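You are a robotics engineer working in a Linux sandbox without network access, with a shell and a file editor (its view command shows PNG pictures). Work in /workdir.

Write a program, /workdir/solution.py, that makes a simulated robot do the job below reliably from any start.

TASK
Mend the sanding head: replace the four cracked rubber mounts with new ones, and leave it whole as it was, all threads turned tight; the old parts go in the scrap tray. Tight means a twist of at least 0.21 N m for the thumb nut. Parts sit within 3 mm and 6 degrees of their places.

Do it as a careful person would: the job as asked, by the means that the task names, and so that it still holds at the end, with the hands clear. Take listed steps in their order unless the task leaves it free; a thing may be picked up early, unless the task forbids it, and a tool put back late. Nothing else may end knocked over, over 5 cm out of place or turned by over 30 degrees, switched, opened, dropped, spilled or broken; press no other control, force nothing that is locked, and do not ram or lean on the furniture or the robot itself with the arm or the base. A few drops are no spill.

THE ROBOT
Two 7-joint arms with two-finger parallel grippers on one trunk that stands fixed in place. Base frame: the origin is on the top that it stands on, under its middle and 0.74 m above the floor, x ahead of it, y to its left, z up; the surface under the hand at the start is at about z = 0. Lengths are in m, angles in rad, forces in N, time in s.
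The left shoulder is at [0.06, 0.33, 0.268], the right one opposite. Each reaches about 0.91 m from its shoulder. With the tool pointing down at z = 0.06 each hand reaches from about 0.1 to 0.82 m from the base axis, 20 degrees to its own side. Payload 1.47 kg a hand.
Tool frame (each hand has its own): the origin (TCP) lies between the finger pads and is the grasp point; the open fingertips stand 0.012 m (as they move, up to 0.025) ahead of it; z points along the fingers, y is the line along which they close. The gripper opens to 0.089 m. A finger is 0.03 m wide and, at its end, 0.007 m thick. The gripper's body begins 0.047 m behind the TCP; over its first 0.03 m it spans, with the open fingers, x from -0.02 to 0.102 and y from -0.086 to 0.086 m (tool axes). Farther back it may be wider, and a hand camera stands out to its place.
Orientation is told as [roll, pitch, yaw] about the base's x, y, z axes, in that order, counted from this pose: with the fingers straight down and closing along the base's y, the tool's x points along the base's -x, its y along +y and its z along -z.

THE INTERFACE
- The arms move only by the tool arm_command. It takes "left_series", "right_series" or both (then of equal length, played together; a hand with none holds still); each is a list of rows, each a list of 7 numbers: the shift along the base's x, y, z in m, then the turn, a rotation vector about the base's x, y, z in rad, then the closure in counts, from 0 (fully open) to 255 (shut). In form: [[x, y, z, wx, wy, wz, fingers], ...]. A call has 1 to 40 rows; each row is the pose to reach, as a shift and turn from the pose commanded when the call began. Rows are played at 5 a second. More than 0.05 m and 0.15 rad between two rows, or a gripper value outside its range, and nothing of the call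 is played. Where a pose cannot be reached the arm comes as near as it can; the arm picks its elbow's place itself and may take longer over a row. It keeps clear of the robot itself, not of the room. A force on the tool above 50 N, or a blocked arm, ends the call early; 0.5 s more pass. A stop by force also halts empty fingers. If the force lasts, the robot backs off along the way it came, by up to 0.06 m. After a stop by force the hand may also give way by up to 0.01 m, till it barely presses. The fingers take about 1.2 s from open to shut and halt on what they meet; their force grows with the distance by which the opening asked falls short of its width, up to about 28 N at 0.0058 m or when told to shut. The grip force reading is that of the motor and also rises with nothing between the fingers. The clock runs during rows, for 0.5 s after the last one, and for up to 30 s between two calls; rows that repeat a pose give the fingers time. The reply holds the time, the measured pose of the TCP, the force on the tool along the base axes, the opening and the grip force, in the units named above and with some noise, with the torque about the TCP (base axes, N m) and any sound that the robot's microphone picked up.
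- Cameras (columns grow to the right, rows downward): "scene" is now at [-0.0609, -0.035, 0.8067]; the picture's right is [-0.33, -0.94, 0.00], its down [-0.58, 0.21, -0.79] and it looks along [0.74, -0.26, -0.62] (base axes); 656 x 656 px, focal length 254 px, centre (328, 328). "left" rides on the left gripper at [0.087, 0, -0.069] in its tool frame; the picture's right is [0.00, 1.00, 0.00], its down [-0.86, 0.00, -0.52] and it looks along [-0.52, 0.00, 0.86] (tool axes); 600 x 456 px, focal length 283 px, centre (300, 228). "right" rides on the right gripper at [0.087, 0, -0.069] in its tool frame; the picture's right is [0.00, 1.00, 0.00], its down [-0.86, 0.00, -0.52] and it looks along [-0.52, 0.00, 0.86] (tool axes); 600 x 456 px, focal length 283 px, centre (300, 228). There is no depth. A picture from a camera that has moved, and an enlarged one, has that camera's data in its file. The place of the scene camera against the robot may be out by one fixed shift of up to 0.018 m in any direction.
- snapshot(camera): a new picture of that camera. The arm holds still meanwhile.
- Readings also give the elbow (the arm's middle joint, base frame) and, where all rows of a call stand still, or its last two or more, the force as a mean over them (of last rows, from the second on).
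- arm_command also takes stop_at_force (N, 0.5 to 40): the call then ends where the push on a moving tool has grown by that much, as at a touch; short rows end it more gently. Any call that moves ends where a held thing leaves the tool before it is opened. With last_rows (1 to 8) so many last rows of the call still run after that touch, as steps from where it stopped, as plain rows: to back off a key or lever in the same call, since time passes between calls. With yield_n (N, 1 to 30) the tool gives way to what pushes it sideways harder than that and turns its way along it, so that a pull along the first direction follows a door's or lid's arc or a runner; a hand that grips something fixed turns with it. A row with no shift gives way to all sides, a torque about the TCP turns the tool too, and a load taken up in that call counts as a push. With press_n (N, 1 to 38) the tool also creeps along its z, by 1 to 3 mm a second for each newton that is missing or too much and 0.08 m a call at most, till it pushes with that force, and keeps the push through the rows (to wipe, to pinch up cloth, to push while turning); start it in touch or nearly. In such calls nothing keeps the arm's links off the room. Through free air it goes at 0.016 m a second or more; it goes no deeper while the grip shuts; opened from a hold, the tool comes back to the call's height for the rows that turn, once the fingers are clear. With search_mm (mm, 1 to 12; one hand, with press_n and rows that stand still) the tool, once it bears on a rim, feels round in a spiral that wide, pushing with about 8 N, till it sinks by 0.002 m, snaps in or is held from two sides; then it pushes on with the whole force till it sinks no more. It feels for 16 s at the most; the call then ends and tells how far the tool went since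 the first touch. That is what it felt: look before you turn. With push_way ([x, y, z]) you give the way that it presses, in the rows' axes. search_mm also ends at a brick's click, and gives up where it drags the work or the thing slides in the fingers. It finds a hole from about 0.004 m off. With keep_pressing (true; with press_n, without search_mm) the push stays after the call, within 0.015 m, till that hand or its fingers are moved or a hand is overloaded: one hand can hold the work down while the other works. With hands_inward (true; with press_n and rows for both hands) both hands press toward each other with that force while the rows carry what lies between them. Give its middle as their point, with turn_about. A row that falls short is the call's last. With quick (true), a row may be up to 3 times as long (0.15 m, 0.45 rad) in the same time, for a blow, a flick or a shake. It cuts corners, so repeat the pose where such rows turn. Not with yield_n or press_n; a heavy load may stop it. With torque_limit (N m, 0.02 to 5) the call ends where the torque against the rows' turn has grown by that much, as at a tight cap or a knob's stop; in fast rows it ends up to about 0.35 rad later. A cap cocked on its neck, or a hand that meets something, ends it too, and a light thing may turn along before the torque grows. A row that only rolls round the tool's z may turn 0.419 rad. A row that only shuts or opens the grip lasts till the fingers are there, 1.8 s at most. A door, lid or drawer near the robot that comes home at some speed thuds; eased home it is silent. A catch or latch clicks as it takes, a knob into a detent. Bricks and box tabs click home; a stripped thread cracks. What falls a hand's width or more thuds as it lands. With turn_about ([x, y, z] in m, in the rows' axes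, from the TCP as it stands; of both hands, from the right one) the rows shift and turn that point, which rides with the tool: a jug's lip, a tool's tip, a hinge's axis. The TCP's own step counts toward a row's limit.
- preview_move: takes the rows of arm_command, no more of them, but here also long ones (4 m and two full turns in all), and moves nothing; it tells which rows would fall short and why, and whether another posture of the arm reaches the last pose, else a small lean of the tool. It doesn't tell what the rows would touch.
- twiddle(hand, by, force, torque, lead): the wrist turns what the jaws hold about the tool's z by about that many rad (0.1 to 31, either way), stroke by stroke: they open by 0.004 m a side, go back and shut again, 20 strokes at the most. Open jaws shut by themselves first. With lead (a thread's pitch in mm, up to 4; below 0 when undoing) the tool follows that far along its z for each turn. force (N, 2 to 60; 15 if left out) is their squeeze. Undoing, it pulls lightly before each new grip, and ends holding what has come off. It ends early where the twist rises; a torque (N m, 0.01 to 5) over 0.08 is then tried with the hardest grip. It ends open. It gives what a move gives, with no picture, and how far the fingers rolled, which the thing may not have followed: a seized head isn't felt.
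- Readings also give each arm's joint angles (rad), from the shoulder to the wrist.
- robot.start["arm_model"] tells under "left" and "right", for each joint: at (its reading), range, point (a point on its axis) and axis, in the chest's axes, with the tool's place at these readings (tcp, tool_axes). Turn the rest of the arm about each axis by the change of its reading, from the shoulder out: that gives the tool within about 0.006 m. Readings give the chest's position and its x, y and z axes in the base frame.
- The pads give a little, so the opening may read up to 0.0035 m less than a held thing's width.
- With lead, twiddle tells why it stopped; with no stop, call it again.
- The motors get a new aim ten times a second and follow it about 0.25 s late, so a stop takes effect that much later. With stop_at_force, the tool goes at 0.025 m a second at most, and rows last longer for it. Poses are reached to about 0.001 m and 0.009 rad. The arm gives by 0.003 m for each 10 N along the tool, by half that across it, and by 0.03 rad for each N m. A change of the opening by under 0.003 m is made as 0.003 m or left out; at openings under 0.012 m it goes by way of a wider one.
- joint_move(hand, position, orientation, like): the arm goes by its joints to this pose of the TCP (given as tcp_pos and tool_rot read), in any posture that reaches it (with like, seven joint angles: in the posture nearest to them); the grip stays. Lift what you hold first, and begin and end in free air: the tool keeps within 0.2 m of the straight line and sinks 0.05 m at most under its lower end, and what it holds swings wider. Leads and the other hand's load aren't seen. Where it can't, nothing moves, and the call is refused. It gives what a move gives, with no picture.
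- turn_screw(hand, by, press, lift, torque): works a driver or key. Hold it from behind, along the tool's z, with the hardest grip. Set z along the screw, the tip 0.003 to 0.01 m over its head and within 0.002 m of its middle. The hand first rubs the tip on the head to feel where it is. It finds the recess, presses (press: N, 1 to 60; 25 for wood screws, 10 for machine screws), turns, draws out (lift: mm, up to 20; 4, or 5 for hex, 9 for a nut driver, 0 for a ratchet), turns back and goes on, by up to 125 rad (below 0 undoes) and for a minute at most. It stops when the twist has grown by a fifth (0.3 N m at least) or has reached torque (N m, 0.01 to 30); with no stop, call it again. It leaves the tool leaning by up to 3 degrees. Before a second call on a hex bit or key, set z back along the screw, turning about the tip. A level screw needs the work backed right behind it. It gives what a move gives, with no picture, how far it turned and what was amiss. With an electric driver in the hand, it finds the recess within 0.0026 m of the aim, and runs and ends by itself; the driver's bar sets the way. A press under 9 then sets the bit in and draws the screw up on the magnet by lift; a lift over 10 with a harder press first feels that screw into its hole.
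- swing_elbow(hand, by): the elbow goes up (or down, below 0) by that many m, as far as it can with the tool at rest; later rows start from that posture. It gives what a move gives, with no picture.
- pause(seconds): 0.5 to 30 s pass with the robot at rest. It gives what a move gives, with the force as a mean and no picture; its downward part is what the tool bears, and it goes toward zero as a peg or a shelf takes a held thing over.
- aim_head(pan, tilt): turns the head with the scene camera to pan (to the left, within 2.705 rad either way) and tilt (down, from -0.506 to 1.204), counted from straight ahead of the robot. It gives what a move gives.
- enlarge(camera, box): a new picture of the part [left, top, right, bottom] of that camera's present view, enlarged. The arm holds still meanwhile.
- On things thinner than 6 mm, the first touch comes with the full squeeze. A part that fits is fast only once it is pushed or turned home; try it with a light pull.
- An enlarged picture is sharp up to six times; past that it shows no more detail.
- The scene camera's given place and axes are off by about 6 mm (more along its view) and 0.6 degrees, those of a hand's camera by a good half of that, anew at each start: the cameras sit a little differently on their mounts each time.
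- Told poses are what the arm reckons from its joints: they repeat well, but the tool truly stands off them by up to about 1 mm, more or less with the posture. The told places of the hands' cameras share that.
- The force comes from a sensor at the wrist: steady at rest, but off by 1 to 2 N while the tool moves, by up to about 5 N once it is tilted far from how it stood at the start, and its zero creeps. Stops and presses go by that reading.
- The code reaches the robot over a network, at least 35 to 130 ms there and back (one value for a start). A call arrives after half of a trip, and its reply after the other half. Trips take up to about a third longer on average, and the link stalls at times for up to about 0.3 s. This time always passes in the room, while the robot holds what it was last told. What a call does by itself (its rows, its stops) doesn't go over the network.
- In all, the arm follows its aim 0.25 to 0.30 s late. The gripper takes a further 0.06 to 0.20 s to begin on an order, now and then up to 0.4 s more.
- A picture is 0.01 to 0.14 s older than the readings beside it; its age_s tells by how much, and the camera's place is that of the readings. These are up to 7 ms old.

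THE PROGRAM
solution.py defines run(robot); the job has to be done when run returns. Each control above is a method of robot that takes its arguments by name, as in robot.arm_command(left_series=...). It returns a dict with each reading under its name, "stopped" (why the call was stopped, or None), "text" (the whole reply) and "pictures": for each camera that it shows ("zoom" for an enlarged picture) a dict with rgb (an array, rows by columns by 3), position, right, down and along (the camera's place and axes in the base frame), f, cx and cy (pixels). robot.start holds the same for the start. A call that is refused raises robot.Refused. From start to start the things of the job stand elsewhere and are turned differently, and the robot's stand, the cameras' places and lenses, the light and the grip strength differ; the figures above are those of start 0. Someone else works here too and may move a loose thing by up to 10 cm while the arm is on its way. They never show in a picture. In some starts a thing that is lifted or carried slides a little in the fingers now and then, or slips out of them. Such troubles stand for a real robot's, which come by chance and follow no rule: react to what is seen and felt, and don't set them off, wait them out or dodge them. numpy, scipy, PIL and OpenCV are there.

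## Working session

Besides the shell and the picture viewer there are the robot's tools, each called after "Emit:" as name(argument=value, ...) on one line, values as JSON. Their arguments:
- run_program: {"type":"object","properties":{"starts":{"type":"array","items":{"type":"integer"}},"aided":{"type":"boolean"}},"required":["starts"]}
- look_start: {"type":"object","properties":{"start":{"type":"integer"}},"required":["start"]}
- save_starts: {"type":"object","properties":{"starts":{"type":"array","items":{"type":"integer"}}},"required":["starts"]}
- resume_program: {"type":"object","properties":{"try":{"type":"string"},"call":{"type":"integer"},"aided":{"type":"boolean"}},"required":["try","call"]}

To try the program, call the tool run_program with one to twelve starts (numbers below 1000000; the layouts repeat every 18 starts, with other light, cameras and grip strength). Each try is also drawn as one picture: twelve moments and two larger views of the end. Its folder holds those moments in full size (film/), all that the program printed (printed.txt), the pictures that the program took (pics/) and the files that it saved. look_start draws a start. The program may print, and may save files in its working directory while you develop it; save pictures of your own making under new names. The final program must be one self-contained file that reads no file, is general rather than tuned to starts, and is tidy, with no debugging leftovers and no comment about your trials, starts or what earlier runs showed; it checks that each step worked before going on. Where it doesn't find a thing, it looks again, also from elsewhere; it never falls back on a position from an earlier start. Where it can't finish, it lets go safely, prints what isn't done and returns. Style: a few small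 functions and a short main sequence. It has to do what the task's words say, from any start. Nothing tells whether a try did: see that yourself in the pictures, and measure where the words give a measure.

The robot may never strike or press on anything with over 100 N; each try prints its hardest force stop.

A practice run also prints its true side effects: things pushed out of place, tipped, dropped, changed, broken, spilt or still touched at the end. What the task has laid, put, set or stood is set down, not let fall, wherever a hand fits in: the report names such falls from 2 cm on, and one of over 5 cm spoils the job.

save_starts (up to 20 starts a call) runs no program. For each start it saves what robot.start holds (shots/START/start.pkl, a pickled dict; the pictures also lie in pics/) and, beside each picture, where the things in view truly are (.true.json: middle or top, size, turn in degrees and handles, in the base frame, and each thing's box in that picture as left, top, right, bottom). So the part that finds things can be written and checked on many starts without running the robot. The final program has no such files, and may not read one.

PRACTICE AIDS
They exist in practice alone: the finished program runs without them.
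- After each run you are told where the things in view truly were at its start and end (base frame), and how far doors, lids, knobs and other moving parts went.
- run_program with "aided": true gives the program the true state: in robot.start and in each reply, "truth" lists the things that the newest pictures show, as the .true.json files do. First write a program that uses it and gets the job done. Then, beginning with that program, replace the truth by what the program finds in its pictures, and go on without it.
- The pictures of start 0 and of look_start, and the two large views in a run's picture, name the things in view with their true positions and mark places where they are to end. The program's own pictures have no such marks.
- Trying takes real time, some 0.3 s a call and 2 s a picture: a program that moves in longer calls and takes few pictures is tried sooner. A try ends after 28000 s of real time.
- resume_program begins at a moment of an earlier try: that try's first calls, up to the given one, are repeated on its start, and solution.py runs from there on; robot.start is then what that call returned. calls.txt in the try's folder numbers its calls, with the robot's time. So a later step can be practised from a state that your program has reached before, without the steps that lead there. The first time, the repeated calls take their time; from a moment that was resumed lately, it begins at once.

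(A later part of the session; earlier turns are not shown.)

Emit:
run_program(starts=[0], aided=true)

```text
start 0: the program ran to its end; ended at 3 s after 8 calls; force stops 0; side effects: none; picture: runs/002_start0/film.png
truly, at the start (base frame, m): new rubber mount middle [0.39, -0.343, 0.028], turned -35.0 degrees; new rubber mount middle [0.416, -0.307, 0.028], turned -35.0 degrees; new rubber mount middle [0.442, -0.27, 0.028], turned -35.0 degrees; new rubber mount middle [0.469, -0.233, 0.028], turned -35.0 degrees; pad plate middle [0.506, -0.414, 0.109], turned -45.0 degrees; sanding pad middle [0.506, -0.414, 0.124], turned -45.0 degrees; cracked rubber mount middle [0.449, -0.383, 0.092], turned -45.0 degrees; cracked rubber mount middle [0.474, -0.357, 0.092], turned -45.0 degrees; cracked rubber mount middle [0.537, -0.47, 0.092], turned -45.0 degrees; scrap tray top [0.667, -0.493, 0.004], turned 127.0 degrees; spares block middle [0.413, -0.277, 0.008], turned -35.0 degrees; leaflet middle [0.743, -0.223, 0.133], turned -38.0 degrees; scrap tray middle [0.667, -0.493, 0.015], turned 127.0 degrees
truly, at the end (base frame, m): new rubber mount middle [0.39, -0.343, 0.028], turned -35.0 degrees; new rubber mount middle [0.416, -0.307, 0.028], turned -35.0 degrees; new rubber mount middle [0.442, -0.27, 0.028], turned -35.0 degrees; new rubber mount middle [0.469, -0.233, 0.028], turned -35.0 degrees; pad plate middle [0.506, -0.414, 0.109], turned -45.0 degrees; sanding pad middle [0.506, -0.414, 0.124], turned -45.0 degrees; cracked rubber mount middle [0.449, -0.383, 0.092], turned -45.0 degrees; cracked rubber mount middle [0.474, -0.357, 0.092], turned -45.0 degrees; cracked rubber mount middle [0.537, -0.47, 0.092],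 turned -45.0 degrees; scrap tray top [0.667, -0.493, 0.004], turned 127.0 degrees; spares block middle [0.413, -0.277, 0.008], turned -35.0 degrees; scrap tray middle [0.667, -0.493, 0.015], turned 127.0 degrees; leaflet middle [0.743, -0.223, 0.133], turned -38.0 degrees; walnut panel middle [0.696, -0.682, 0.047], turned -45.0 degrees; walnut panel middle [0.732, -0.647, 0.047], turned -45.0 degrees; walnut panel middle [0.767, -0.612, 0.047], turned -45.0 degrees
y of its own
time: 1.7
left_tcp_pos: [0.4607, -0.0427, 0.2963]
left_tool_rot: [0.0, -0.001, 0.0]
left_ft_force: [0.0, 0.0, -0.1]
left_ft_torque: [0.0, 0.01, 0.0]
left_width: 0.0888
left_grip_force: 0.1
left_joint angles: [0.845, 0.239, -0.112, 1.548, 0.026, 1.356, -2.41]
left_elbow: [0.1439, 0.2439, 0.5401]
right_tcp_pos: [0.4505, -0.4995, 0.3295]
right_tool_rot: [-0.002, 0.004, 0.902]
right_ft_force: [-0.1, -0.1, 0.2]
right_ft_torque: [0.02, -0.01, 0.0]
right_width: 0.0888
right_grip_force: 0.0
right_joint angles: [-0.438, -0.182, 0.028, 1.944, 0.002, 1.379, 1.827]
right_elbow: [0.0591, -0.3279, 0.566]
chest position: [0.0001, 0.0001, 0.268]
chest axes: [[1.0, 0.0001, 0.0], [-0.0001, 1.0, 0.0], [0.0, 0.0, 1.0]]
head pan, tilt: [-0.34, 0.663]
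taken
{'position': array([ 0.3955, -0.5672,  0.3994]), 'right': array([-0.784 ,  0.6207, -0.0034]), 'down': array([0.5315, 0.6741, 0.513 ]), 'along': array([ 0.3208,  0.4003, -0.8584]), 'f': 282.9, 'cx': 300.0, 'cy': 228.0, 'age_s': 0.042}
{'position': array([ 0.3954, -0.5672,  0.3995]), 'right': array([-0.7837,  0.6212, -0.004 ]), 'down': array([0.5315, 0.6738, 0.5134]), 'along': array([ 0.3217,  0.4001, -0.8582]), 'f': 430.0, 'cx': 300.0, 'cy': 194.6, 'age_s': 0.035, 'rgb': (456, 600, 3)}
time: 2.6
left_tcp_pos: [0.4607, -0.0428, 0.2963]
left_tool_rot: [0.0, -0.001, 0.0]
left_ft_force: [0.0, 0.0, -0.1]
left_ft_torque: [0.01, 0.0, 0.0]
left_width: 0.0888
left_grip_force: 0.1
left_joint angles: [0.845, 0.239, -0.112, 1.548, 0.026, 1.356, -2.41]
left_elbow: [0.1439, 0.2439, 0.5401]
right_tcp_pos: [0.4499, -0.4997, 0.3402]
right_tool_rot: [-0.004, 0.001, 0.899]
right_ft_force: [0.1, 0.1, 0.0]
right_ft_torque: [-0.03, 0.02, 0.0]
right_width: 0.0888
right_grip_force: 0.0
right_joint angles: [-0.442, -0.185, 0.028, 1.918, 0.003, 1.405, 1.829]
right_elbow: [0.0591, -0.3279, 0.566]
right joints allow a turn about the tool's z of: [1.222, -4.887]
chest position: [0.0001, 0.0001, 0.268]
chest axes: [[1.0, 0.0, 0.0], [0.0, 1.0, 0.0], [0.0, 0.0, 1.0]]
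head pan, tilt: [-0.34, 0.663] dict_keys(['stopped', 'text', 'time', 'left_tcp_pos', 'left_tool_rot', 'left_ft_force', 'left_ft_torque', 'left_width', 'left_grip_force', 'left_joint angles', 'left_elbow', 'right_tcp_pos', 'right_tool_rot', 'right_ft_force', 'right_ft_torque', 'right_width', 'right_grip_force', 'right_joint angles', 'right_elbow', "right joints allow a turn about the tool's z of", 'chest position', 'chest axes', 'head pan, tilt', 'truth', 'pictures']) dict_keys([])
```

```bash
cd /workdir; ls -R runs/002_start0; cat runs/002_start0/calls.txt; head -c 3000 runs/002_start0/printed.txt
```

```text
runs/002_start0:
calls.txt
film
film.png
pics
printed.txt
solution.py

runs/002_start0/film:
00_0s.png
01_0s.png
02_0s.png
03_0s.png
04_0s.png
05_0s.png
06_3s.png
07_3s.png
08_3s.png
09_3s.png
10_3s.png
11_3s.png

runs/002_start0/pics:
000_left.json
000_left.png
000_right.json
000_right.png
000_scene.json
000_scene.png
001_zoom.json
001_zoom.png
002_zoom.json
002_zoom.png
003_zoom.json
003_zoom.png
004_zoom.json
004_zoom.png
006_right.json
006_right.png
007_zoom.json
007_zoom.png
1 0.1 s enlarge
2 0.1 s enlarge
3 0.2 s enlarge
4 0.3 s enlarge
5 1.7 s joint_move
6 1.8 s snapshot
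7 1.8 s enlarge
8 2.6 s arm_command
[{'name': 'new rubber mount', 'centre': [0.39, -0.343, 0.028], 'size': [0.016, 0.016, 0.036], 'yaw': -35.0, 'tilt': 0, 'foot_top_z': [0.01, 0.046]}, {'name': 'new rubber mount', 'centre': [0.416, -0.307, 0.028], 'size': [0.016, 0.016, 0.036], 'yaw': -35.0, 'tilt': 0, 'foot_top_z': [0.01, 0.046]}, {'name': 'new rubber mount', 'centre': [0.442, -0.27, 0.028], 'size': [0.016, 0.016, 0.036], 'yaw': -35.0, 'tilt': 0, 'foot_top_z': [0.01, 0.046]}, {'name': 'new rubber mount', 'centre': [0.469, -0.233, 0.028], 'size': [0.016, 0.016, 0.036], 'yaw': -35.0, 'tilt': 0, 'foot_top_z': [0.01, 0.046]}, {'name': 'pad plate', 'centre': [0.506, -0.414, 0.109], 'size': [0.17, 0.058, 0.01], 'yaw': -45.0, 'tilt': 0, 'foot_top_z': [0.104, 0.114]}, {'name': 'sanding pad', 'centre': [0.506, -0.414, 0.124], 'size': [0.174, 0.058, 0.034], 'yaw': -45.0, 'tilt': 0, 'foot_top_z': [0.107, 0.141]}, {'name': 'cracked rubber mount', 'centre': [0.449, -0.383, 0.092], 'size': [0.016, 0.016, 0.036], 'yaw': -45.0, 'tilt': 0, 'foot_top_z': [0.074, 0.11]}, {'name': 'cracked rubber mount', 'centre': [0.474, -0.357, 0.092], 'size': [0.016, 0.016, 0.036], 'yaw': -45.0, 'tilt': 0, 'foot_top_z': [0.074, 0.11]}, {'name': 'cracked rubber mount', 'centre': [0.537, -0.47, 0.092], 'size': [0.016, 0.016, 0.036], 'yaw': -45.0, 'tilt': 0, 'foot_top_z': [0.074, 0.11]}, {'name': 'scrap tray', 'top': [0.667, -0.493, 0.004], 'size': [0.104, 0.134], 'yaw': 127.0}, {'name': 'spares block', 'centre': [0.413, -0.277, 0.008], 'size': [0.08, 0.176, 0.016], 'yaw': -35.0, 'tilt': 0, 'foot_top_z': [0.0, 0.016]}, {'name': 'leaflet', 'centre': [0.743, -0.223, 0.133], 'size': [0.42, 0.193, 0.265], 'yaw': -38.0, 'tilt': 0, 'foot_top_z': [0.0, 0.265]}, {'name': 'scrap tray', 'centre': [0.667, -0.493, 0.015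], 'size': [0.11, 0.14, 0.03], 'yaw': 127.0, 'tilt': 0, 'foot_top_z': [0.0, 0.03]}]
5.05 times; it has an f, cx and cy of its own
time: 1.7
left_tcp_pos: [0.4607, -0.0427, 0.2963]
left_tool_rot: [0.0, -0.001, 0.0]
left_ft_force: [0.0, 0.0, -0.1]
left_ft_torque: [0.0, 0.01, 0.0]
left_width: 0.0888
left_grip_force: 0.1
left_joint angles: [0.845, 0.239, -0.112, 1.548, 0.026, 1.356, -2.41]
left_elbow: [0.1439, 0.2439, 0.5401]
right_tcp_pos: [0.4505, -0.4995, 0.3295]
right_tool_rot: [-0.002, 0.004, 0.902]
right_ft_force: [-0.1, -0.1, 0.2]
right_ft_torque: [0.02, -0.01, 0.0]
right_width: 0.0888
right_grip_force: 0.0
right_joint angles: [-0.438, -0.182, 0.028, 1.944, 0.002, 1.379, 1.827]
right_elbow: [0.0591, -0.3279, 0.566]
chest position: [0.0001, 0.0001, 0.268]
chest axes: [[1.0, 0.0001, 0.0], [-0.0001, 1.0, 0.0], [0.0, 0.0, 1.0]]
head pan, tilt: [-0.34, 0.663]
taken
{'position': array([ 0.3955, -0.5672,  0.3994]), 'right': array([-0.784 ,  0.6207, -0.0034]), 'down': array([0.5315, 0.6741, 0.513 ]), 'along': array([ 0.3208,  0.4003, -0.8584]), 'f': 282.9, 'cx': 300.0, 'cy': 228.0, 'age_s': 0.042}
{'position': array([ 0.3954, -0.5672,  0.3995]), 'right': array([-0.7837,  0.6212, -0.004 ]), 'down': array([0.5315, 0.6738
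```

View /workdir/runs/002_start0/film.png

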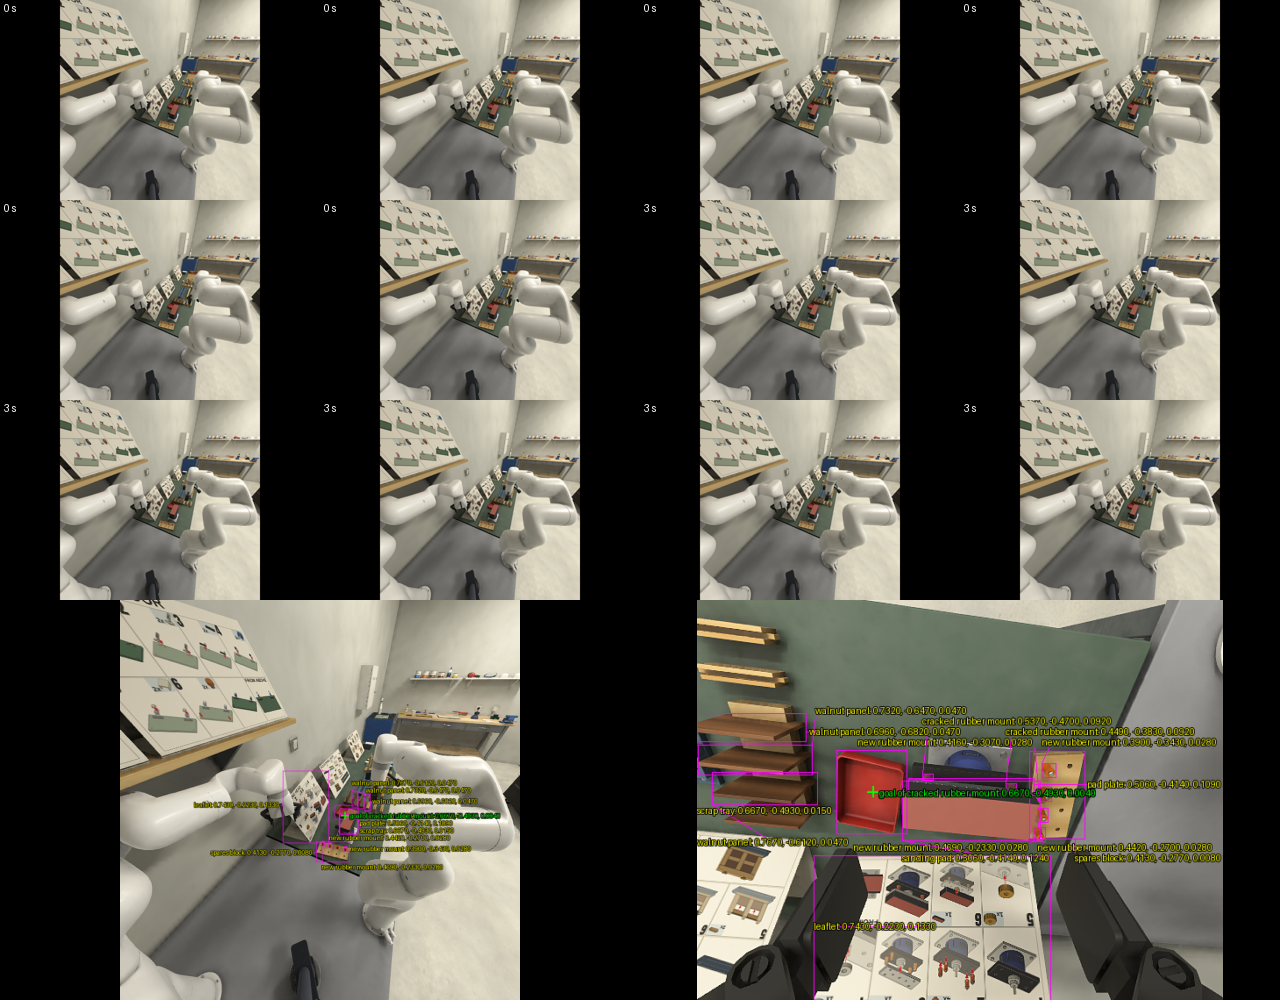

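View /workdir/runs/002_start0/pics/006_right.png

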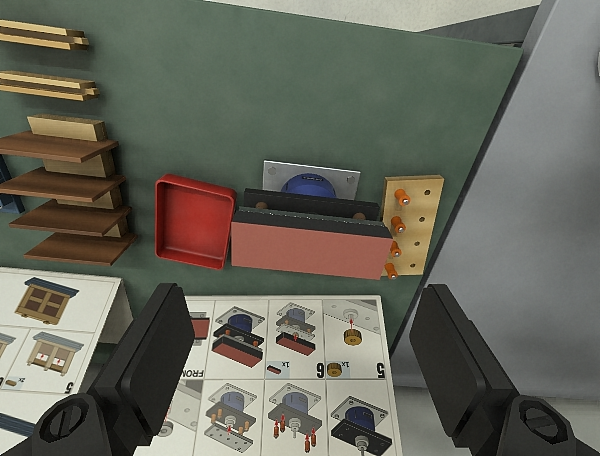

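View /workdir/runs/002_start0/pics/003_zoom.png

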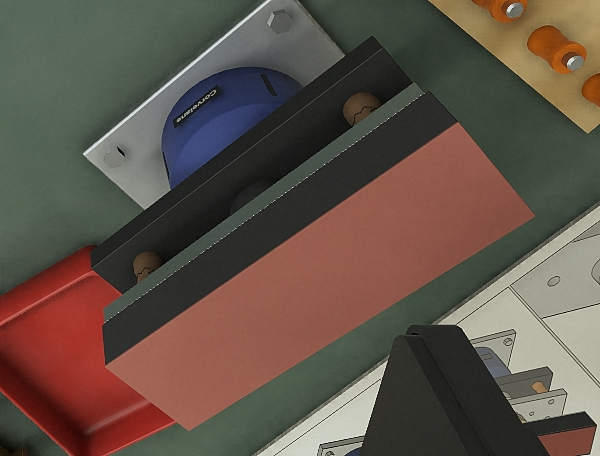

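View /workdir/runs/002_start0/pics/001_zoom.png

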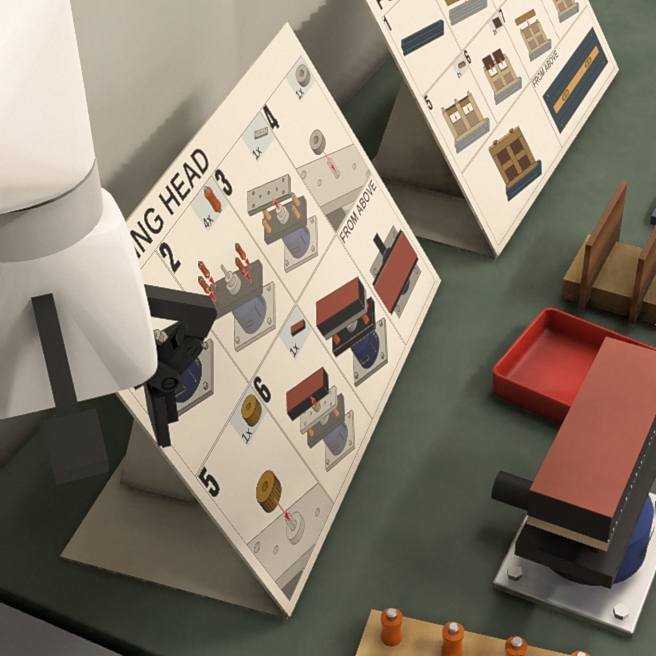

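```bash
cd /workdir; cat > solution.py <<'EOF'
import numpy as np
from PIL import Image
from scipy.spatial.transform import Rotation as Rot
R0=np.diag([-1.,1,-1])
def view(robot,target,az,el,dist):
    # camera looks along azimuth az, elevation el (down), at target
    along=np.array([np.cos(az)*np.cos(el),np.sin(az)*np.cos(el),-np.sin(el)])
    pitch=-(np.radians(58.8)-el)
    R=Rot.from_euler('xyz',[0,pitch,az]).as_matrix()@R0
    tcp=np.array(target)-along*dist-R@np.array([0.087,0,-0.069])
    print('tcp',tcp)
    try:
        r=robot.joint_move(hand='right',position=list(tcp),orientation=[0,pitch,az])
        print(r['stopped'],r['right_tcp_pos'],r['right_joint angles'])
    except robot.Refused as e: print('refused',e)
def run(robot):
    view(robot,[0.70,-0.27,0.13],np.radians(52),np.radians(35),0.42)
    r=robot.snapshot(camera='right')
    for b in ([150,100,310,222],[290,100,450,222],[150,200,310,322],[290,200,450,322]):
        robot.enlarge(camera='right',box=b)
    view(robot,[0.506,-0.414,0.10],np.radians(45),np.radians(15),0.26)
    r=robot.snapshot(camera='right')
    robot.enlarge(camera='right',box=[170,130,430,328])
EOF
```

```text
(no output)
```

Emit:
run_program(starts=[0], aided=true)

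```text
start 0: the program ran to its end; ended at 4 s after 9 calls; force stops 0; side effects: none; picture: runs/003_start0/film.png
truly, at the start (base frame, m): new rubber mount middle [0.39, -0.343, 0.028], turned -35.0 degrees; new rubber mount middle [0.416, -0.307, 0.028], turned -35.0 degrees; new rubber mount middle [0.442, -0.27, 0.028], turned -35.0 degrees; new rubber mount middle [0.469, -0.233, 0.028], turned -35.0 degrees; pad plate middle [0.506, -0.414, 0.109], turned -45.0 degrees; sanding pad middle [0.506, -0.414, 0.124], turned -45.0 degrees; cracked rubber mount middle [0.449, -0.383, 0.092], turned -45.0 degrees; cracked rubber mount middle [0.474, -0.357, 0.092], turned -45.0 degrees; cracked rubber mount middle [0.537, -0.47, 0.092], turned -45.0 degrees; scrap tray top [0.667, -0.493, 0.004], turned 127.0 degrees; spares block middle [0.413, -0.277, 0.008], turned -35.0 degrees; leaflet middle [0.743, -0.223, 0.133], turned -38.0 degrees; scrap tray middle [0.667, -0.493, 0.015], turned 127.0 degrees
truly, at the end (base frame, m): new rubber mount middle [0.39, -0.343, 0.028], turned -35.0 degrees; new rubber mount middle [0.416, -0.307, 0.028], turned -35.0 degrees; new rubber mount middle [0.442, -0.27, 0.028], turned -35.0 degrees; new rubber mount middle [0.469, -0.233, 0.028], turned -35.0 degrees; pad plate middle [0.506, -0.414, 0.109], turned -45.0 degrees; sanding pad middle [0.506, -0.414, 0.124], turned -45.0 degrees; cracked rubber mount middle [0.449, -0.383, 0.092], turned -45.0 degrees; cracked rubber mount middle [0.474, -0.357, 0.092], turned -45.0 degrees; cracked rubber mount middle [0.537, -0.47, 0.092], turned -45.0 degrees; cracked rubber mount middle [0.562, -0.445, 0.092], turned -45.0 degrees; scrap tray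 top [0.667, -0.493, 0.004], turned 127.0 degrees; spares block middle [0.413, -0.277, 0.008], turned -35.0 degrees; scrap tray middle [0.667, -0.493, 0.015], turned 127.0 degrees; walnut panel middle [0.696, -0.682, 0.047], turned -45.0 degrees; cross bar middle [0.659, -0.734, 0.015], turned -45.0 degrees; cross bar middle [0.622, -0.771, 0.015], turned -45.0 degrees
tcp [ 0.55433589 -0.45644157  0.34287833]
None [0.5546, -0.4558, 0.3422] [-0.538, 0.003, 0.117, 1.778, 0.419, 1.283, 1.707]
tcp [ 0.40658807 -0.51341193  0.17770795]
None [0.4061, -0.5135, 0.1779] [-0.717, -0.14, -0.14, 2.468, 0.873, 1.082, 0.967]
```

```bash
cd /workdir; cat > mont.py <<'EOF'
import sys,cv2,numpy as np,os
out=sys.argv[1]; n=int(sys.argv[2]); sc=float(sys.argv[3]); fs=sys.argv[4:]
ims=[]
for f in fs:
    i=cv2.imread(f)
    i=cv2.resize(i,None,fx=sc,fy=sc,interpolation=cv2.INTER_AREA if sc<1 else cv2.INTER_CUBIC)
    p=f.split('/')
    cv2.putText(i,(p[-3] if len(p)>2 else '')+' '+p[-1][:-4],(3,12),0,0.4,(0,255,255),1)
    ims.append(i)
H=max(i.shape[0] for i in ims);W=max(i.shape[1] for i in ims)
rows=(len(ims)+n-1)//n
M=np.zeros((rows*H,n*W,3),np.uint8)
for k,i in enumerate(ims): M[k//n*H:k//n*H+i.shape[0],k%n*W:k%n*W+i.shape[1]]=i
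cv2.imwrite(out,M)
EOF
ls runs/003_start0/pics/*png; python3 mont.py /tmp/a.png 2 1 runs/003_start0/pics/00[3-6]_zoom.png; python3 -c "
import cv2; cv2.imwrite('/tmp/a.png',cv2.imread('/tmp/a.png')[::-1,::-1])";  python3 mont.py /tmp/b.png 2 1 runs/003_start0/pics/00[289]_*.png
```

```text
runs/003_start0/pics/000_left.png
runs/003_start0/pics/000_right.png
runs/003_start0/pics/000_scene.png
runs/003_start0/pics/002_right.png
runs/003_start0/pics/003_zoom.png
runs/003_start0/pics/004_zoom.png
runs/003_start0/pics/005_zoom.png
runs/003_start0/pics/006_zoom.png
runs/003_start0/pics/008_right.png
runs/003_start0/pics/009_zoom.png
```

View /tmp/a.png

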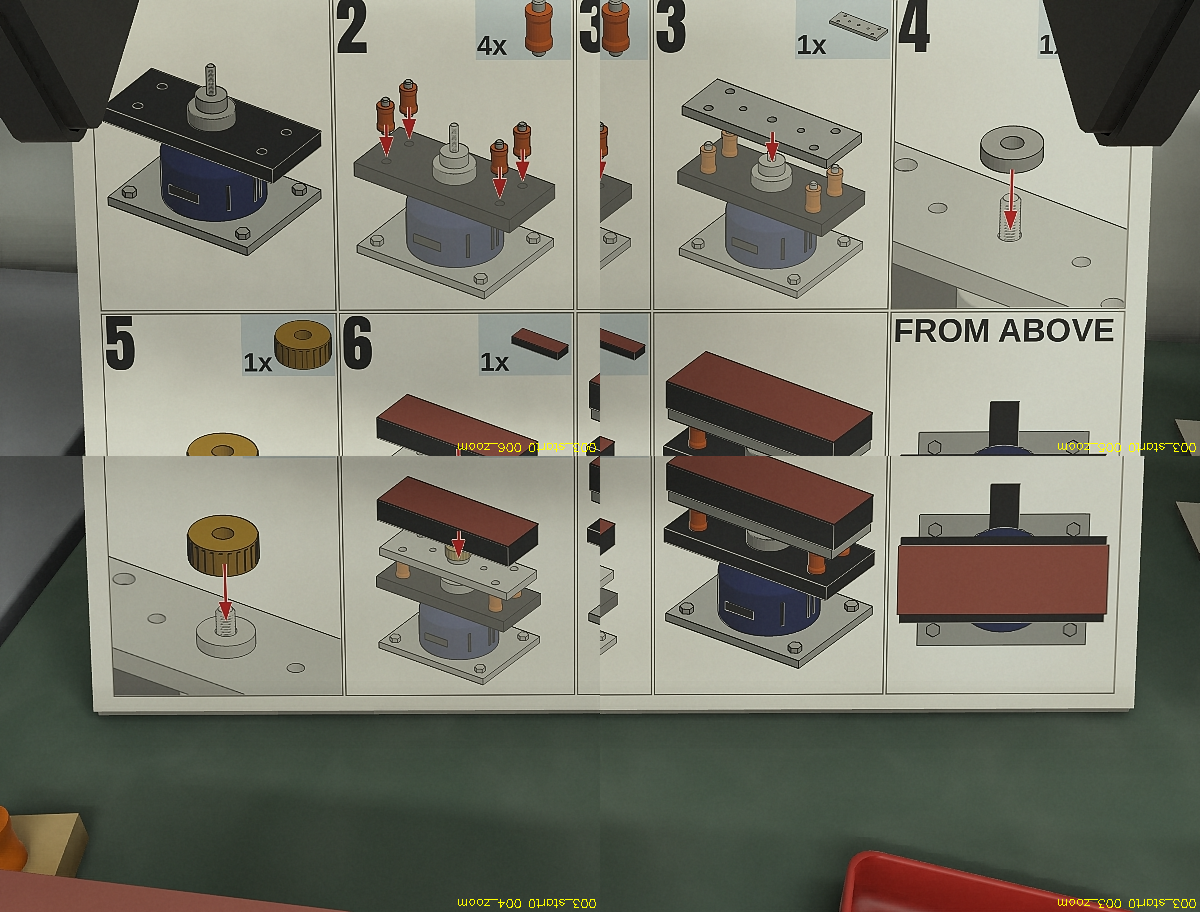

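View /tmp/b.png

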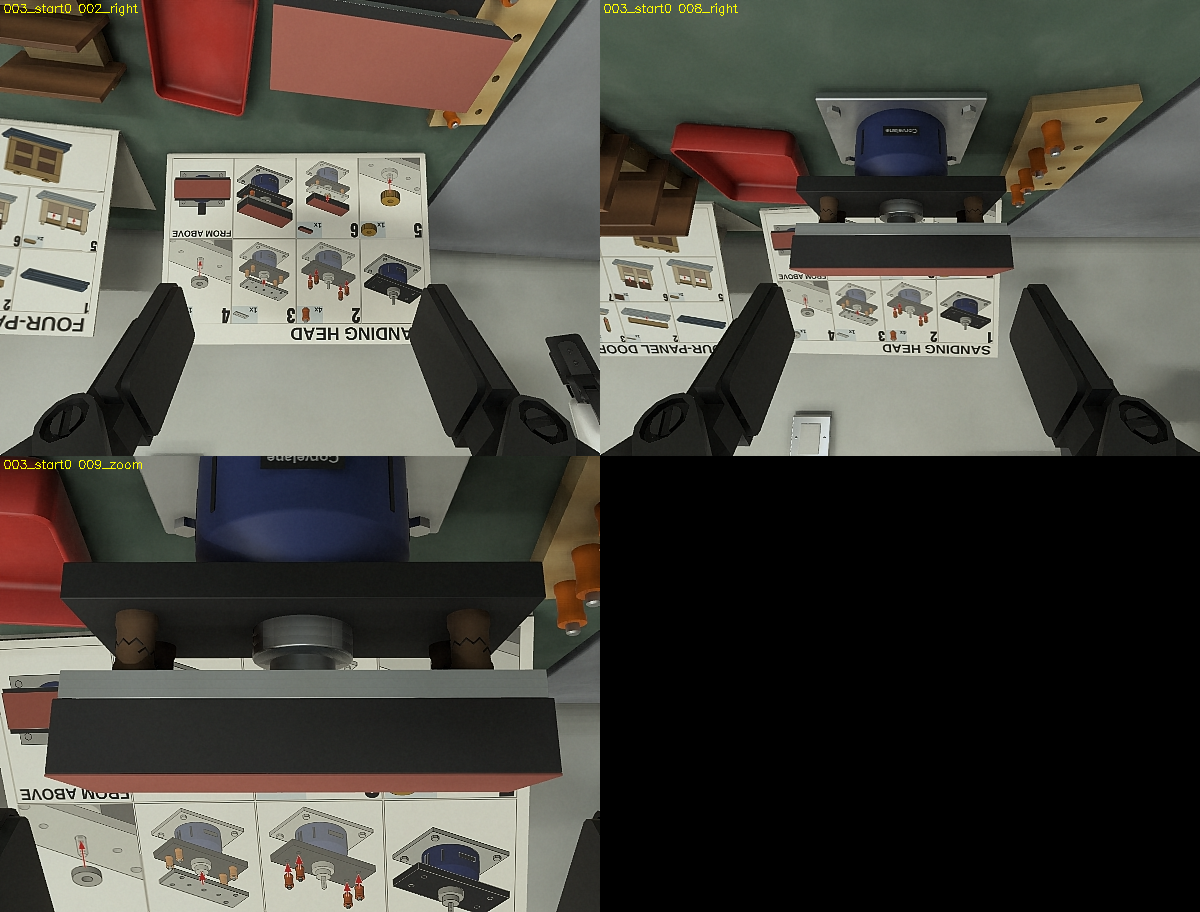

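```bash
cd /workdir; cat > lib0.py <<'EOF'
import numpy as np, cv2
from scipy.spatial.transform import Rotation as Rot
R0=np.diag([-1.,1,-1])
CAM=np.array([0.087,0,-0.069])
np.set_printoptions(precision=4,suppress=True,linewidth=160)
def counts(w): return float(np.clip(255*(1-w/0.089),0,255))
class Arm:
    def __init__(s,robot,side,grip=0):
        s.robot=robot; s.side=side; s.r=robot.start; s.grip=grip
    def g(s,k): return np.array(s.r[s.side+'_'+k])
    @property
    def p(s): return s.g('tcp_pos')
    @property
    def rot(s): return Rot.from_euler('xyz',s.g('tool_rot'))
    def log(s,tag=''):
        extra=[l for l in s.r['text'].split('\n') if not l.startswith(('time','left_','right_','chest','head pan')) and 'joints allow' not in l]
        print(f"{tag:10s} t={s.r['time']} p={s.p} rot={s.g('tool_rot')} F={s.g('ft_force')} T={s.g('ft_torque')} w={s.g('width')} gf={s.g('grip_force')} stop={s.r['stopped']}",extra)
    def rows(s,rows,tag='',**kw):
        s.r=s.robot.arm_command(**{s.side+'_series':[[float(x) for x in r] for r in rows]},**kw); s.log(tag); return s.r
    def move(s,p=None,yaw=None,pitch=0,roll=0,step=0.03,tag='move',hold=0,**kw):
        d=np.zeros(3) if p is None else np.array(p)-s.p
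        w=np.zeros(3) if yaw is None else (Rot.from_euler('xyz',[roll,pitch,yaw])*s.rot.inv()).as_rotvec()
        n=int(max(1,np.ceil(np.linalg.norm(d)/step),np.ceil(np.linalg.norm(w)/0.14)))
        return s.rows([[*(d*min(k,n)/n),*(w*min(k,n)/n),s.grip] for k in range(1,n+1+hold)],tag,**kw)
    def shift(s,d,step=0.02,tag='shift',**kw):
        return s.move(s.p+np.array(d),step=step,tag=tag,**kw)
    def jaws(s,c,tag='jaws'):
        s.grip=c; return s.rows([[0,0,0,0,0,0,c]],tag)
    def call(s,name,**kw):
        s.r=getattr(s.robot,name)(**kw); s.log(name); return s.r
    def snap(s):
        r=s.robot.snapshot(camera=s.side); s.truth=r.get('truth'); return r['pictures'][s.side]
    def zoom(s,target,half=0.05):
        pic=getattr(s,'_c',None)
        R=s.rot.as_matrix()@R0
        pos=s.p+R@CAM
        right=R@[0,1,0]; down=R@[-0.856,0,-0.517]; along=R@[-0.517,0,0.856]
        d=np.array(target)-pos; z=d@along
        u=300+283*(d@right)/z; v=228+283*(d@down)/z; h=283*half/z
        box=[max(0,u-h*1.316),max(0,v-h),min(600,u+h*1.316),min(456,v+h)]
        r=s.robot.enlarge(camera=s.side,box=[int(b) for b in box]); s.truth=r.get('truth'); return r['pictures']['zoom']
    def view(s,target,az,el,dist):
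        along=np.array([np.cos(az)*np.cos(el),np.sin(az)*np.cos(el),-np.sin(el)])
        pitch=-(np.radians(58.8)-el)
        R=Rot.from_euler('xyz',[0,pitch,az]).as_matrix()@R0
        s.move(np.array(target)-along*dist-R@CAM,az,pitch,tag='view')
    def show(s):
        for t in s.truth or []:
            if any(k in t['name'] for k in ('pad','nut','washer','mount','tray','spares')): print('    ',t)
EOF
cat > e1.py <<'EOF'
def run(robot):
    a=Arm(robot,'right')
    H=np.array([0.5056,-0.4137,0]); Y=-np.pi/4
    U=np.array([np.cos(Y),np.sin(Y),0]);V=np.array([-np.sin(Y),np.cos(Y),0]);Z=np.array([0,0,1.])
    a.move(H+0.22*Z,Y)
    a.snap()
    a.move(H+0.17*Z,Y)
    a.snap()
    for c in (40,80,120,160,200,230,255,0): a.jaws(c)
    a.move(H+0.139*Z,Y,step=0.01)
    a.jaws(255)
    a.snap(); a.show()
    for k in range(8): a.shift([0,0,0.002])
    a.shift([0,0,0.04])
    a.snap(); a.show()
    r=robot.enlarge(camera='scene',box=[320,320,420,420])
    P=H-0.15*V
    a.move(P+0.19*Z,Y)
    a.move(P+0.05*Z,Y)
    r=robot.enlarge(camera='scene',box=[350,320,450,420])
    a.move(P+0.02*Z,Y,stop_at_force=4)
    a.jaws(0)
    a.move(P+0.2*Z,Y)
    a.snap(); a.show()
    a.move(H+0.2*Z,Y)
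    a.snap(); a.show()
    a.zoom(H+0.12*Z,0.03)
    a.view(H+0.12*Z,np.pi/4,np.radians(15),0.2)
    a.snap(); a.show()
    a.zoom(H+0.12*Z,0.03)
EOF
cat lib0.py e1.py > solution.py
```

```text
(no output)
```

Emit:
run_program(starts=[0], aided=true)

```text
start 0: the program ran to its end; ended at 37 s after 39 calls; force stops 0; side effects: none; picture: runs/004_start0/film.png
truly, at the start (base frame, m): new rubber mount middle [0.39, -0.343, 0.028], turned -35.0 degrees; new rubber mount middle [0.416, -0.307, 0.028], turned -35.0 degrees; new rubber mount middle [0.442, -0.27, 0.028], turned -35.0 degrees; new rubber mount middle [0.469, -0.233, 0.028], turned -35.0 degrees; pad plate middle [0.506, -0.414, 0.109], turned -45.0 degrees; sanding pad middle [0.506, -0.414, 0.124], turned -45.0 degrees; cracked rubber mount middle [0.449, -0.383, 0.092], turned -45.0 degrees; cracked rubber mount middle [0.474, -0.357, 0.092], turned -45.0 degrees; cracked rubber mount middle [0.537, -0.47, 0.092], turned -45.0 degrees; scrap tray top [0.667, -0.493, 0.004], turned 127.0 degrees; spares block middle [0.413, -0.277, 0.008], turned -35.0 degrees; leaflet middle [0.743, -0.223, 0.133], turned -38.0 degrees; scrap tray middle [0.667, -0.493, 0.015], turned 127.0 degrees
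truly, at the end (base frame, m): new rubber mount middle [0.39, -0.343, 0.028], turned -35.0 degrees; new rubber mount middle [0.416, -0.307, 0.028], turned -35.0 degrees; new rubber mount middle [0.442, -0.27, 0.028], turned -35.0 degrees; new rubber mount middle [0.469, -0.233, 0.028], turned -35.0 degrees; pad plate middle [0.506, -0.414, 0.109], turned -45.0 degrees; thick washer middle [0.506, -0.414, 0.117], turned -45.0 degrees; thumb nut middle [0.506, -0.414, 0.126], turned -45.0 degrees; sanding pad middle [0.4, -0.519, 0.017], turned -45.0 degrees; cracked rubber mount middle [0.449, -0.383, 0.092], turned -45.0 degrees; cracked rubber mount middle [0.474, -0.357, 0.092], turned -45.0 degrees; cracked rubber mount middle [0.537, -0.47, 0.092], turned -45.0 degrees; cracked rubber mount middle [0.562, -0.445, 0.092], turned -45.0 degrees; scrap tray top [0.667, -0.493, 0.004], turned 127.0 degrees; spares block middle [0.413, -0.277, 0.008], turned -35.0 degrees; scrap tray middle [0.667, -0.493, 0.015], turned 127.0 degrees; walnut panel middle [0.696, -0.682, 0.047], turned -45.0 degrees
}
view       t=36.9 p=[ 0.4474 -0.473   0.183 ] rot=[-0.003 -0.763  0.79 ] F=[0.1 0.2 0.4] T=[-0.1   0.06 -0.13] w=0.0888 gf=0.0 stop=None []
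     {'name': 'new rubber mount', 'centre': [0.39, -0.343, 0.028], 'size': [0.016, 0.016, 0.036], 'yaw': -35.0, 'tilt': 0, 'foot_top_z': [0.01, 0.046]}
     {'name': 'new rubber mount', 'centre': [0.416, -0.307, 0.028], 'size': [0.016, 0.016, 0.036], 'yaw': -35.0, 'tilt': 0, 'foot_top_z': [0.01, 0.046]}
     {'name': 'new rubber mount', 'centre': [0.442, -0.27, 0.028], 'size': [0.016, 0.016, 0.036], 'yaw': -35.0, 'tilt': 0, 'foot_top_z': [0.01, 0.046]}
     {'name': 'new rubber mount', 'centre': [0.469, -0.233, 0.028], 'size': [0.016, 0.016, 0.036], 'yaw': -35.0, 'tilt': 0, 'foot_top_z': [0.01, 0.046]}
     {'name': 'pad plate', 'centre': [0.506, -0.414, 0.109], 'size': [0.17, 0.058, 0.01], 'yaw': -45.0, 'tilt': 0, 'foot_top_z': [0.104, 0.114]}
     {'name': 'thick washer', 'centre': [0.506, -0.414, 0.117], 'size': [0.024, 0.024, 0.006], 'yaw': -45.0, 'tilt': 0, 'foot_top_z': [0.114, 0.12]}
     {'name': 'thumb nut', 'centre': [0.506, -0.414, 0.126], 'size': [0.028, 0.028, 0.012], 'yaw': -45.0, 'tilt': 0, 'foot_top_z': [0.12, 0.132]}
     {'name': 'sanding pad', 'centre': [0.4, -0.519, 0.017], 'size': [0.174, 0.058, 0.034], 'yaw': -45.0, 'tilt': 0, 'foot_top_z': [0.0, 0.034]}
     {'name': 'cracked rubber mount', 'centre': [0.449, -0.383, 0.092], 'size': [0.016, 0.016, 0.036], 'yaw': -45.0, 'tilt': 0, 'foot_top_z': [0.074, 0.11]}
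     {'name': 'cracked rubber mount', 'centre': [0.474, -0.357, 0.092], 'size': [0.016, 0.016, 0.036], 'yaw': -45.0, 'tilt': 0, 'foot_top_z': [0.074, 0.11]}
     {'name': 'cracked rubber mount', 'centre': [0.537, -0.47, 0.092], 'size': [0.016, 0.016, 0.036], 'yaw': -45.0, 'tilt': 0, 'foot_top_z': [0.074, 0.11]}
     {'name': 'cracked rubber mount', 'centre': [0.562, -0.445, 0.092], 'size': [0.016, 0.016, 0.036], 'yaw': -45.0, 'tilt': 0, 'foot_top_z': [0.074, 0.11]}
     {'name': 'scrap tray', 'top': [0.667, -0.493, 0.004], 'size': [0.104, 0.134], 'yaw': 127.0}
     {'name': 'spares block', 'centre': [0.413, -0.277, 0.008], 'size': [0.08, 0.176, 0.016], 'yaw': -35.0, 'tilt': 0, 'foot_top_z': [0.0, 0.016]}
     {'name': 'scrap tray', 'centre': [0.667, -0.493, 0.015], 'size': [0.11, 0.14, 0.03], 'yaw': 127.0, 'tilt': 0, 'foot_top_z': [0.0, 0.03]}
     {'name': 'walnut panel', 'centre': [0.696, -0.682, 0.047], 'size': [0.116, 0.006, 0.078], 'yaw': -45.0, 'tilt': 0, 'foot_top_z': [0.008, 0.086]}
```

```bash
cd /workdir; grep -v "^     {" runs/004_start0/printed.txt; grep "sanding pad" runs/004_start0/printed.txt; python3 mont.py /tmp/a.png 3 1 $(ls runs/004_start0/pics/*.png | grep -v /000_)
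```

```text
move       t=2.0 p=[ 0.5058 -0.4146  0.2186] rot=[-0.005  0.002 -0.787] F=[0.5 0.2 0. ] T=[-0.02  0.06  0.  ] w=0.0888 gf=0.0 stop=None []
move       t=3.0 p=[ 0.5049 -0.4124  0.1707] rot=[ 0.003 -0.004 -0.782] F=[0.3 0.2 0.1] T=[-0.01  0.03  0.  ] w=0.0888 gf=0.0 stop=None []
jaws       t=4.2 p=[ 0.5049 -0.4125  0.171 ] rot=[ 0.003 -0.004 -0.782] F=[ 0.2 -0.1  0.3] T=[ 0.02  0.03 -0.01] w=0.0748 gf=0.1 stop=None []
jaws       t=5.4 p=[ 0.5049 -0.4125  0.1709] rot=[ 0.003 -0.004 -0.782] F=[ 0.2 -0.2  0.2] T=[0.03 0.03 0.  ] w=0.0608 gf=0.1 stop=None []
jaws       t=6.4 p=[ 0.5048 -0.4125  0.1709] rot=[ 0.003 -0.004 -0.782] F=[ 0.2 -0.1  0.2] T=[0.03 0.04 0.  ] w=0.0467 gf=0.0 stop=None []
jaws       t=7.6 p=[ 0.5048 -0.4126  0.172 ] rot=[ 0.003 -0.004 -0.782] F=[ 0.2 -0.1  0.3] T=[0.02 0.02 0.  ] w=0.0327 gf=0.1 stop=None []
jaws       t=8.7 p=[ 0.5047 -0.4126  0.172 ] rot=[ 0.003 -0.004 -0.782] F=[ 0.3 -0.1  0.3] T=[0.01 0.04 0.  ] w=0.0189 gf=0.1 stop=None []
jaws       t=9.7 p=[ 0.5047 -0.4126  0.1719] rot=[ 0.003 -0.004 -0.782] F=[ 0.3 -0.1  0.3] T=[0.01 0.04 0.  ] w=0.0081 gf=0.0 stop=None []
jaws       t=10.7 p=[ 0.5047 -0.4126  0.1719] rot=[ 0.003 -0.004 -0.782] F=[ 0.2 -0.1  0.3] T=[0.02 0.03 0.  ] w=0.0 gf=22.7 stop=None []
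jaws       t=12.7 p=[ 0.5047 -0.4127  0.1718] rot=[ 0.003 -0.004 -0.782] F=[ 0.2 -0.2  0.2] T=[ 0.03  0.02 -0.01] w=0.0883 gf=0.1 stop=None []
move       t=14.0 p=[ 0.5058 -0.4136  0.1384] rot=[ 0.002 -0.002 -0.791] F=[ 0.2 -0.1  0. ] T=[0.02 0.03 0.  ] w=0.0883 gf=0.1 stop=None []
jaws       t=16.1 p=[ 0.5055 -0.415   0.1392] rot=[ 0.    -0.004 -0.792] F=[-1.7 -2.   2.5] T=[0.01 0.02 0.04] w=0.0581 gf=27.3 stop=None []
shift      t=17.0 p=[ 0.5055 -0.415   0.1392] rot=[ 0.    -0.004 -0.792] F=[ 0.2 -3.1 -1.8] T=[ 0.01 -0.02  0.04] w=0.0581 gf=27.0 stop=None []
shift      t=17.8 p=[ 0.5055 -0.415   0.1392] rot=[ 0.    -0.004 -0.792] F=[ 1.9 -4.2 -6. ] T=[ 0.   -0.06  0.04] w=0.0581 gf=27.1 stop=None []
shift      t=18.5 p=[ 0.5057 -0.4143  0.144 ] rot=[-0.004 -0.002 -0.793] F=[-1.9 -1.8 -0.8] T=[-0.07  0.09  0.01] w=0.0581 gf=27.1 stop=None ['heard: pop']
shift      t=19.3 p=[ 0.5057 -0.4141  0.1449] rot=[-0.004 -0.003 -0.793] F=[-1.4 -3.  -3.6] T=[-0.11  0.05  0.03] w=0.0581 gf=27.5 stop=None []
shift      t=20.1 p=[ 0.5067 -0.4136  0.1486] rot=[ 0.004  0.002 -0.784] F=[-0.1 -0.1 -0.6] T=[ 0.01 -0.02  0.  ] w=0.0581 gf=27.2 stop=None []
shift      t=20.9 p=[ 0.5066 -0.4141  0.1503] rot=[ 0.004  0.002 -0.784] F=[ 0.  -0.1 -0.5] T=[ 0.01  0.   -0.01] w=0.0581 gf=27.1 stop=None []
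shift      t=21.6 p=[ 0.5065 -0.4139  0.1522] rot=[ 0.004  0.002 -0.784] F=[ 0.   0.2 -0.6] T=[-0.02  0.    0.  ] w=0.0581 gf=27.9 stop=None []
shift      t=22.4 p=[ 0.5065 -0.414   0.1542] rot=[ 0.004  0.002 -0.784] F=[-0.1  0.1 -0.8] T=[0. 0. 0.] w=0.0581 gf=27.7 stop=None []
shift      t=23.6 p=[ 0.5065 -0.414   0.1952] rot=[ 0.004  0.002 -0.784] F=[ 0.  -0.3 -0.7] T=[0.05 0.   0.  ] w=0.0581 gf=27.9 stop=None []
move       t=25.5 p=[ 0.3993 -0.5195  0.1892] rot=[-0.004 -0.002 -0.789] F=[ 0.2  0.3 -0.3] T=[-0.04  0.04 -0.01] w=0.0581 gf=27.9 stop=None []
move       t=27.1 p=[ 0.3995 -0.5206  0.05  ] rot=[ 0.    -0.002 -0.789] F=[ 0.   0.1 -0.4] T=[-0.01  0.01  0.  ] w=0.0581 gf=27.5 stop=None []
move       t=28.8 p=[ 0.3995 -0.5197  0.0319] rot=[ 0.     0.    -0.789] F=[ 0.1 -0.2  0.9] T=[0.05 0.01 0.01] w=0.0581 gf=27.7 stop=stopped in row 2 (right hand): the force on the tool changed by as much as was asked; the commanded pose now lies on the row's line, as far along as the tool got ["stopped in row 2 (right hand): the force on the tool changed by as much as was asked; the commanded pose now lies on the row's line, as far along as the tool got"]
jaws       t=30.2 p=[ 0.3995 -0.5196  0.0319] rot=[ 0.     0.    -0.789] F=[ 0.1 -0.4  0.2] T=[0.06 0.02 0.  ] w=0.0888 gf=0.0 stop=None []
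move       t=32.0 p=[ 0.3991 -0.5191  0.2006] rot=[ 0.    -0.002 -0.78 ] F=[ 0.4 -0.3  0.3] T=[ 0.06  0.06 -0.01] w=0.0888 gf=0.0 stop=None []
move       t=33.6 p=[ 0.5059 -0.4141  0.1995] rot=[ 0.     0.003 -0.787] F=[0.1 0.  0.1] T=[0.   0.01 0.  ] w=0.0888 gf=0.2 stop=None []
view       t=36.9 p=[ 0.4474 -0.473   0.183 ] rot=[-0.003 -0.763  0.79 ] F=[0.1 0.2 0.4] T=[-0.1   0.06 -0.13] w=0.0888 gf=0.0 stop=None []
     {'name': 'sanding pad', 'centre': [0.506, -0.414, 0.124], 'size': [0.174, 0.058, 0.034], 'yaw': -45.0, 'tilt': 0, 'foot_top_z': [0.107, 0.141]}
     {'name': 'sanding pad', 'centre': [0.507, -0.413, 0.18], 'size': [0.174, 0.058, 0.034], 'yaw': -45.0, 'tilt': 0, 'foot_top_z': [0.163, 0.197]}
     {'name': 'sanding pad', 'centre': [0.4, -0.519, 0.017], 'size': [0.174, 0.058, 0.034], 'yaw': -45.0, 'tilt': 0, 'foot_top_z': [0.0, 0.034]}
     {'name': 'sanding pad', 'centre': [0.4, -0.519, 0.017], 'size': [0.174, 0.058, 0.034], 'yaw': -45.0, 'tilt': 0, 'foot_top_z': [0.0, 0.034]}
     {'name': 'sanding pad', 'centre': [0.4, -0.519, 0.017], 'size': [0.174, 0.058, 0.034], 'yaw': -45.0, 'tilt': 0, 'foot_top_z': [0.0, 0.034]}
```

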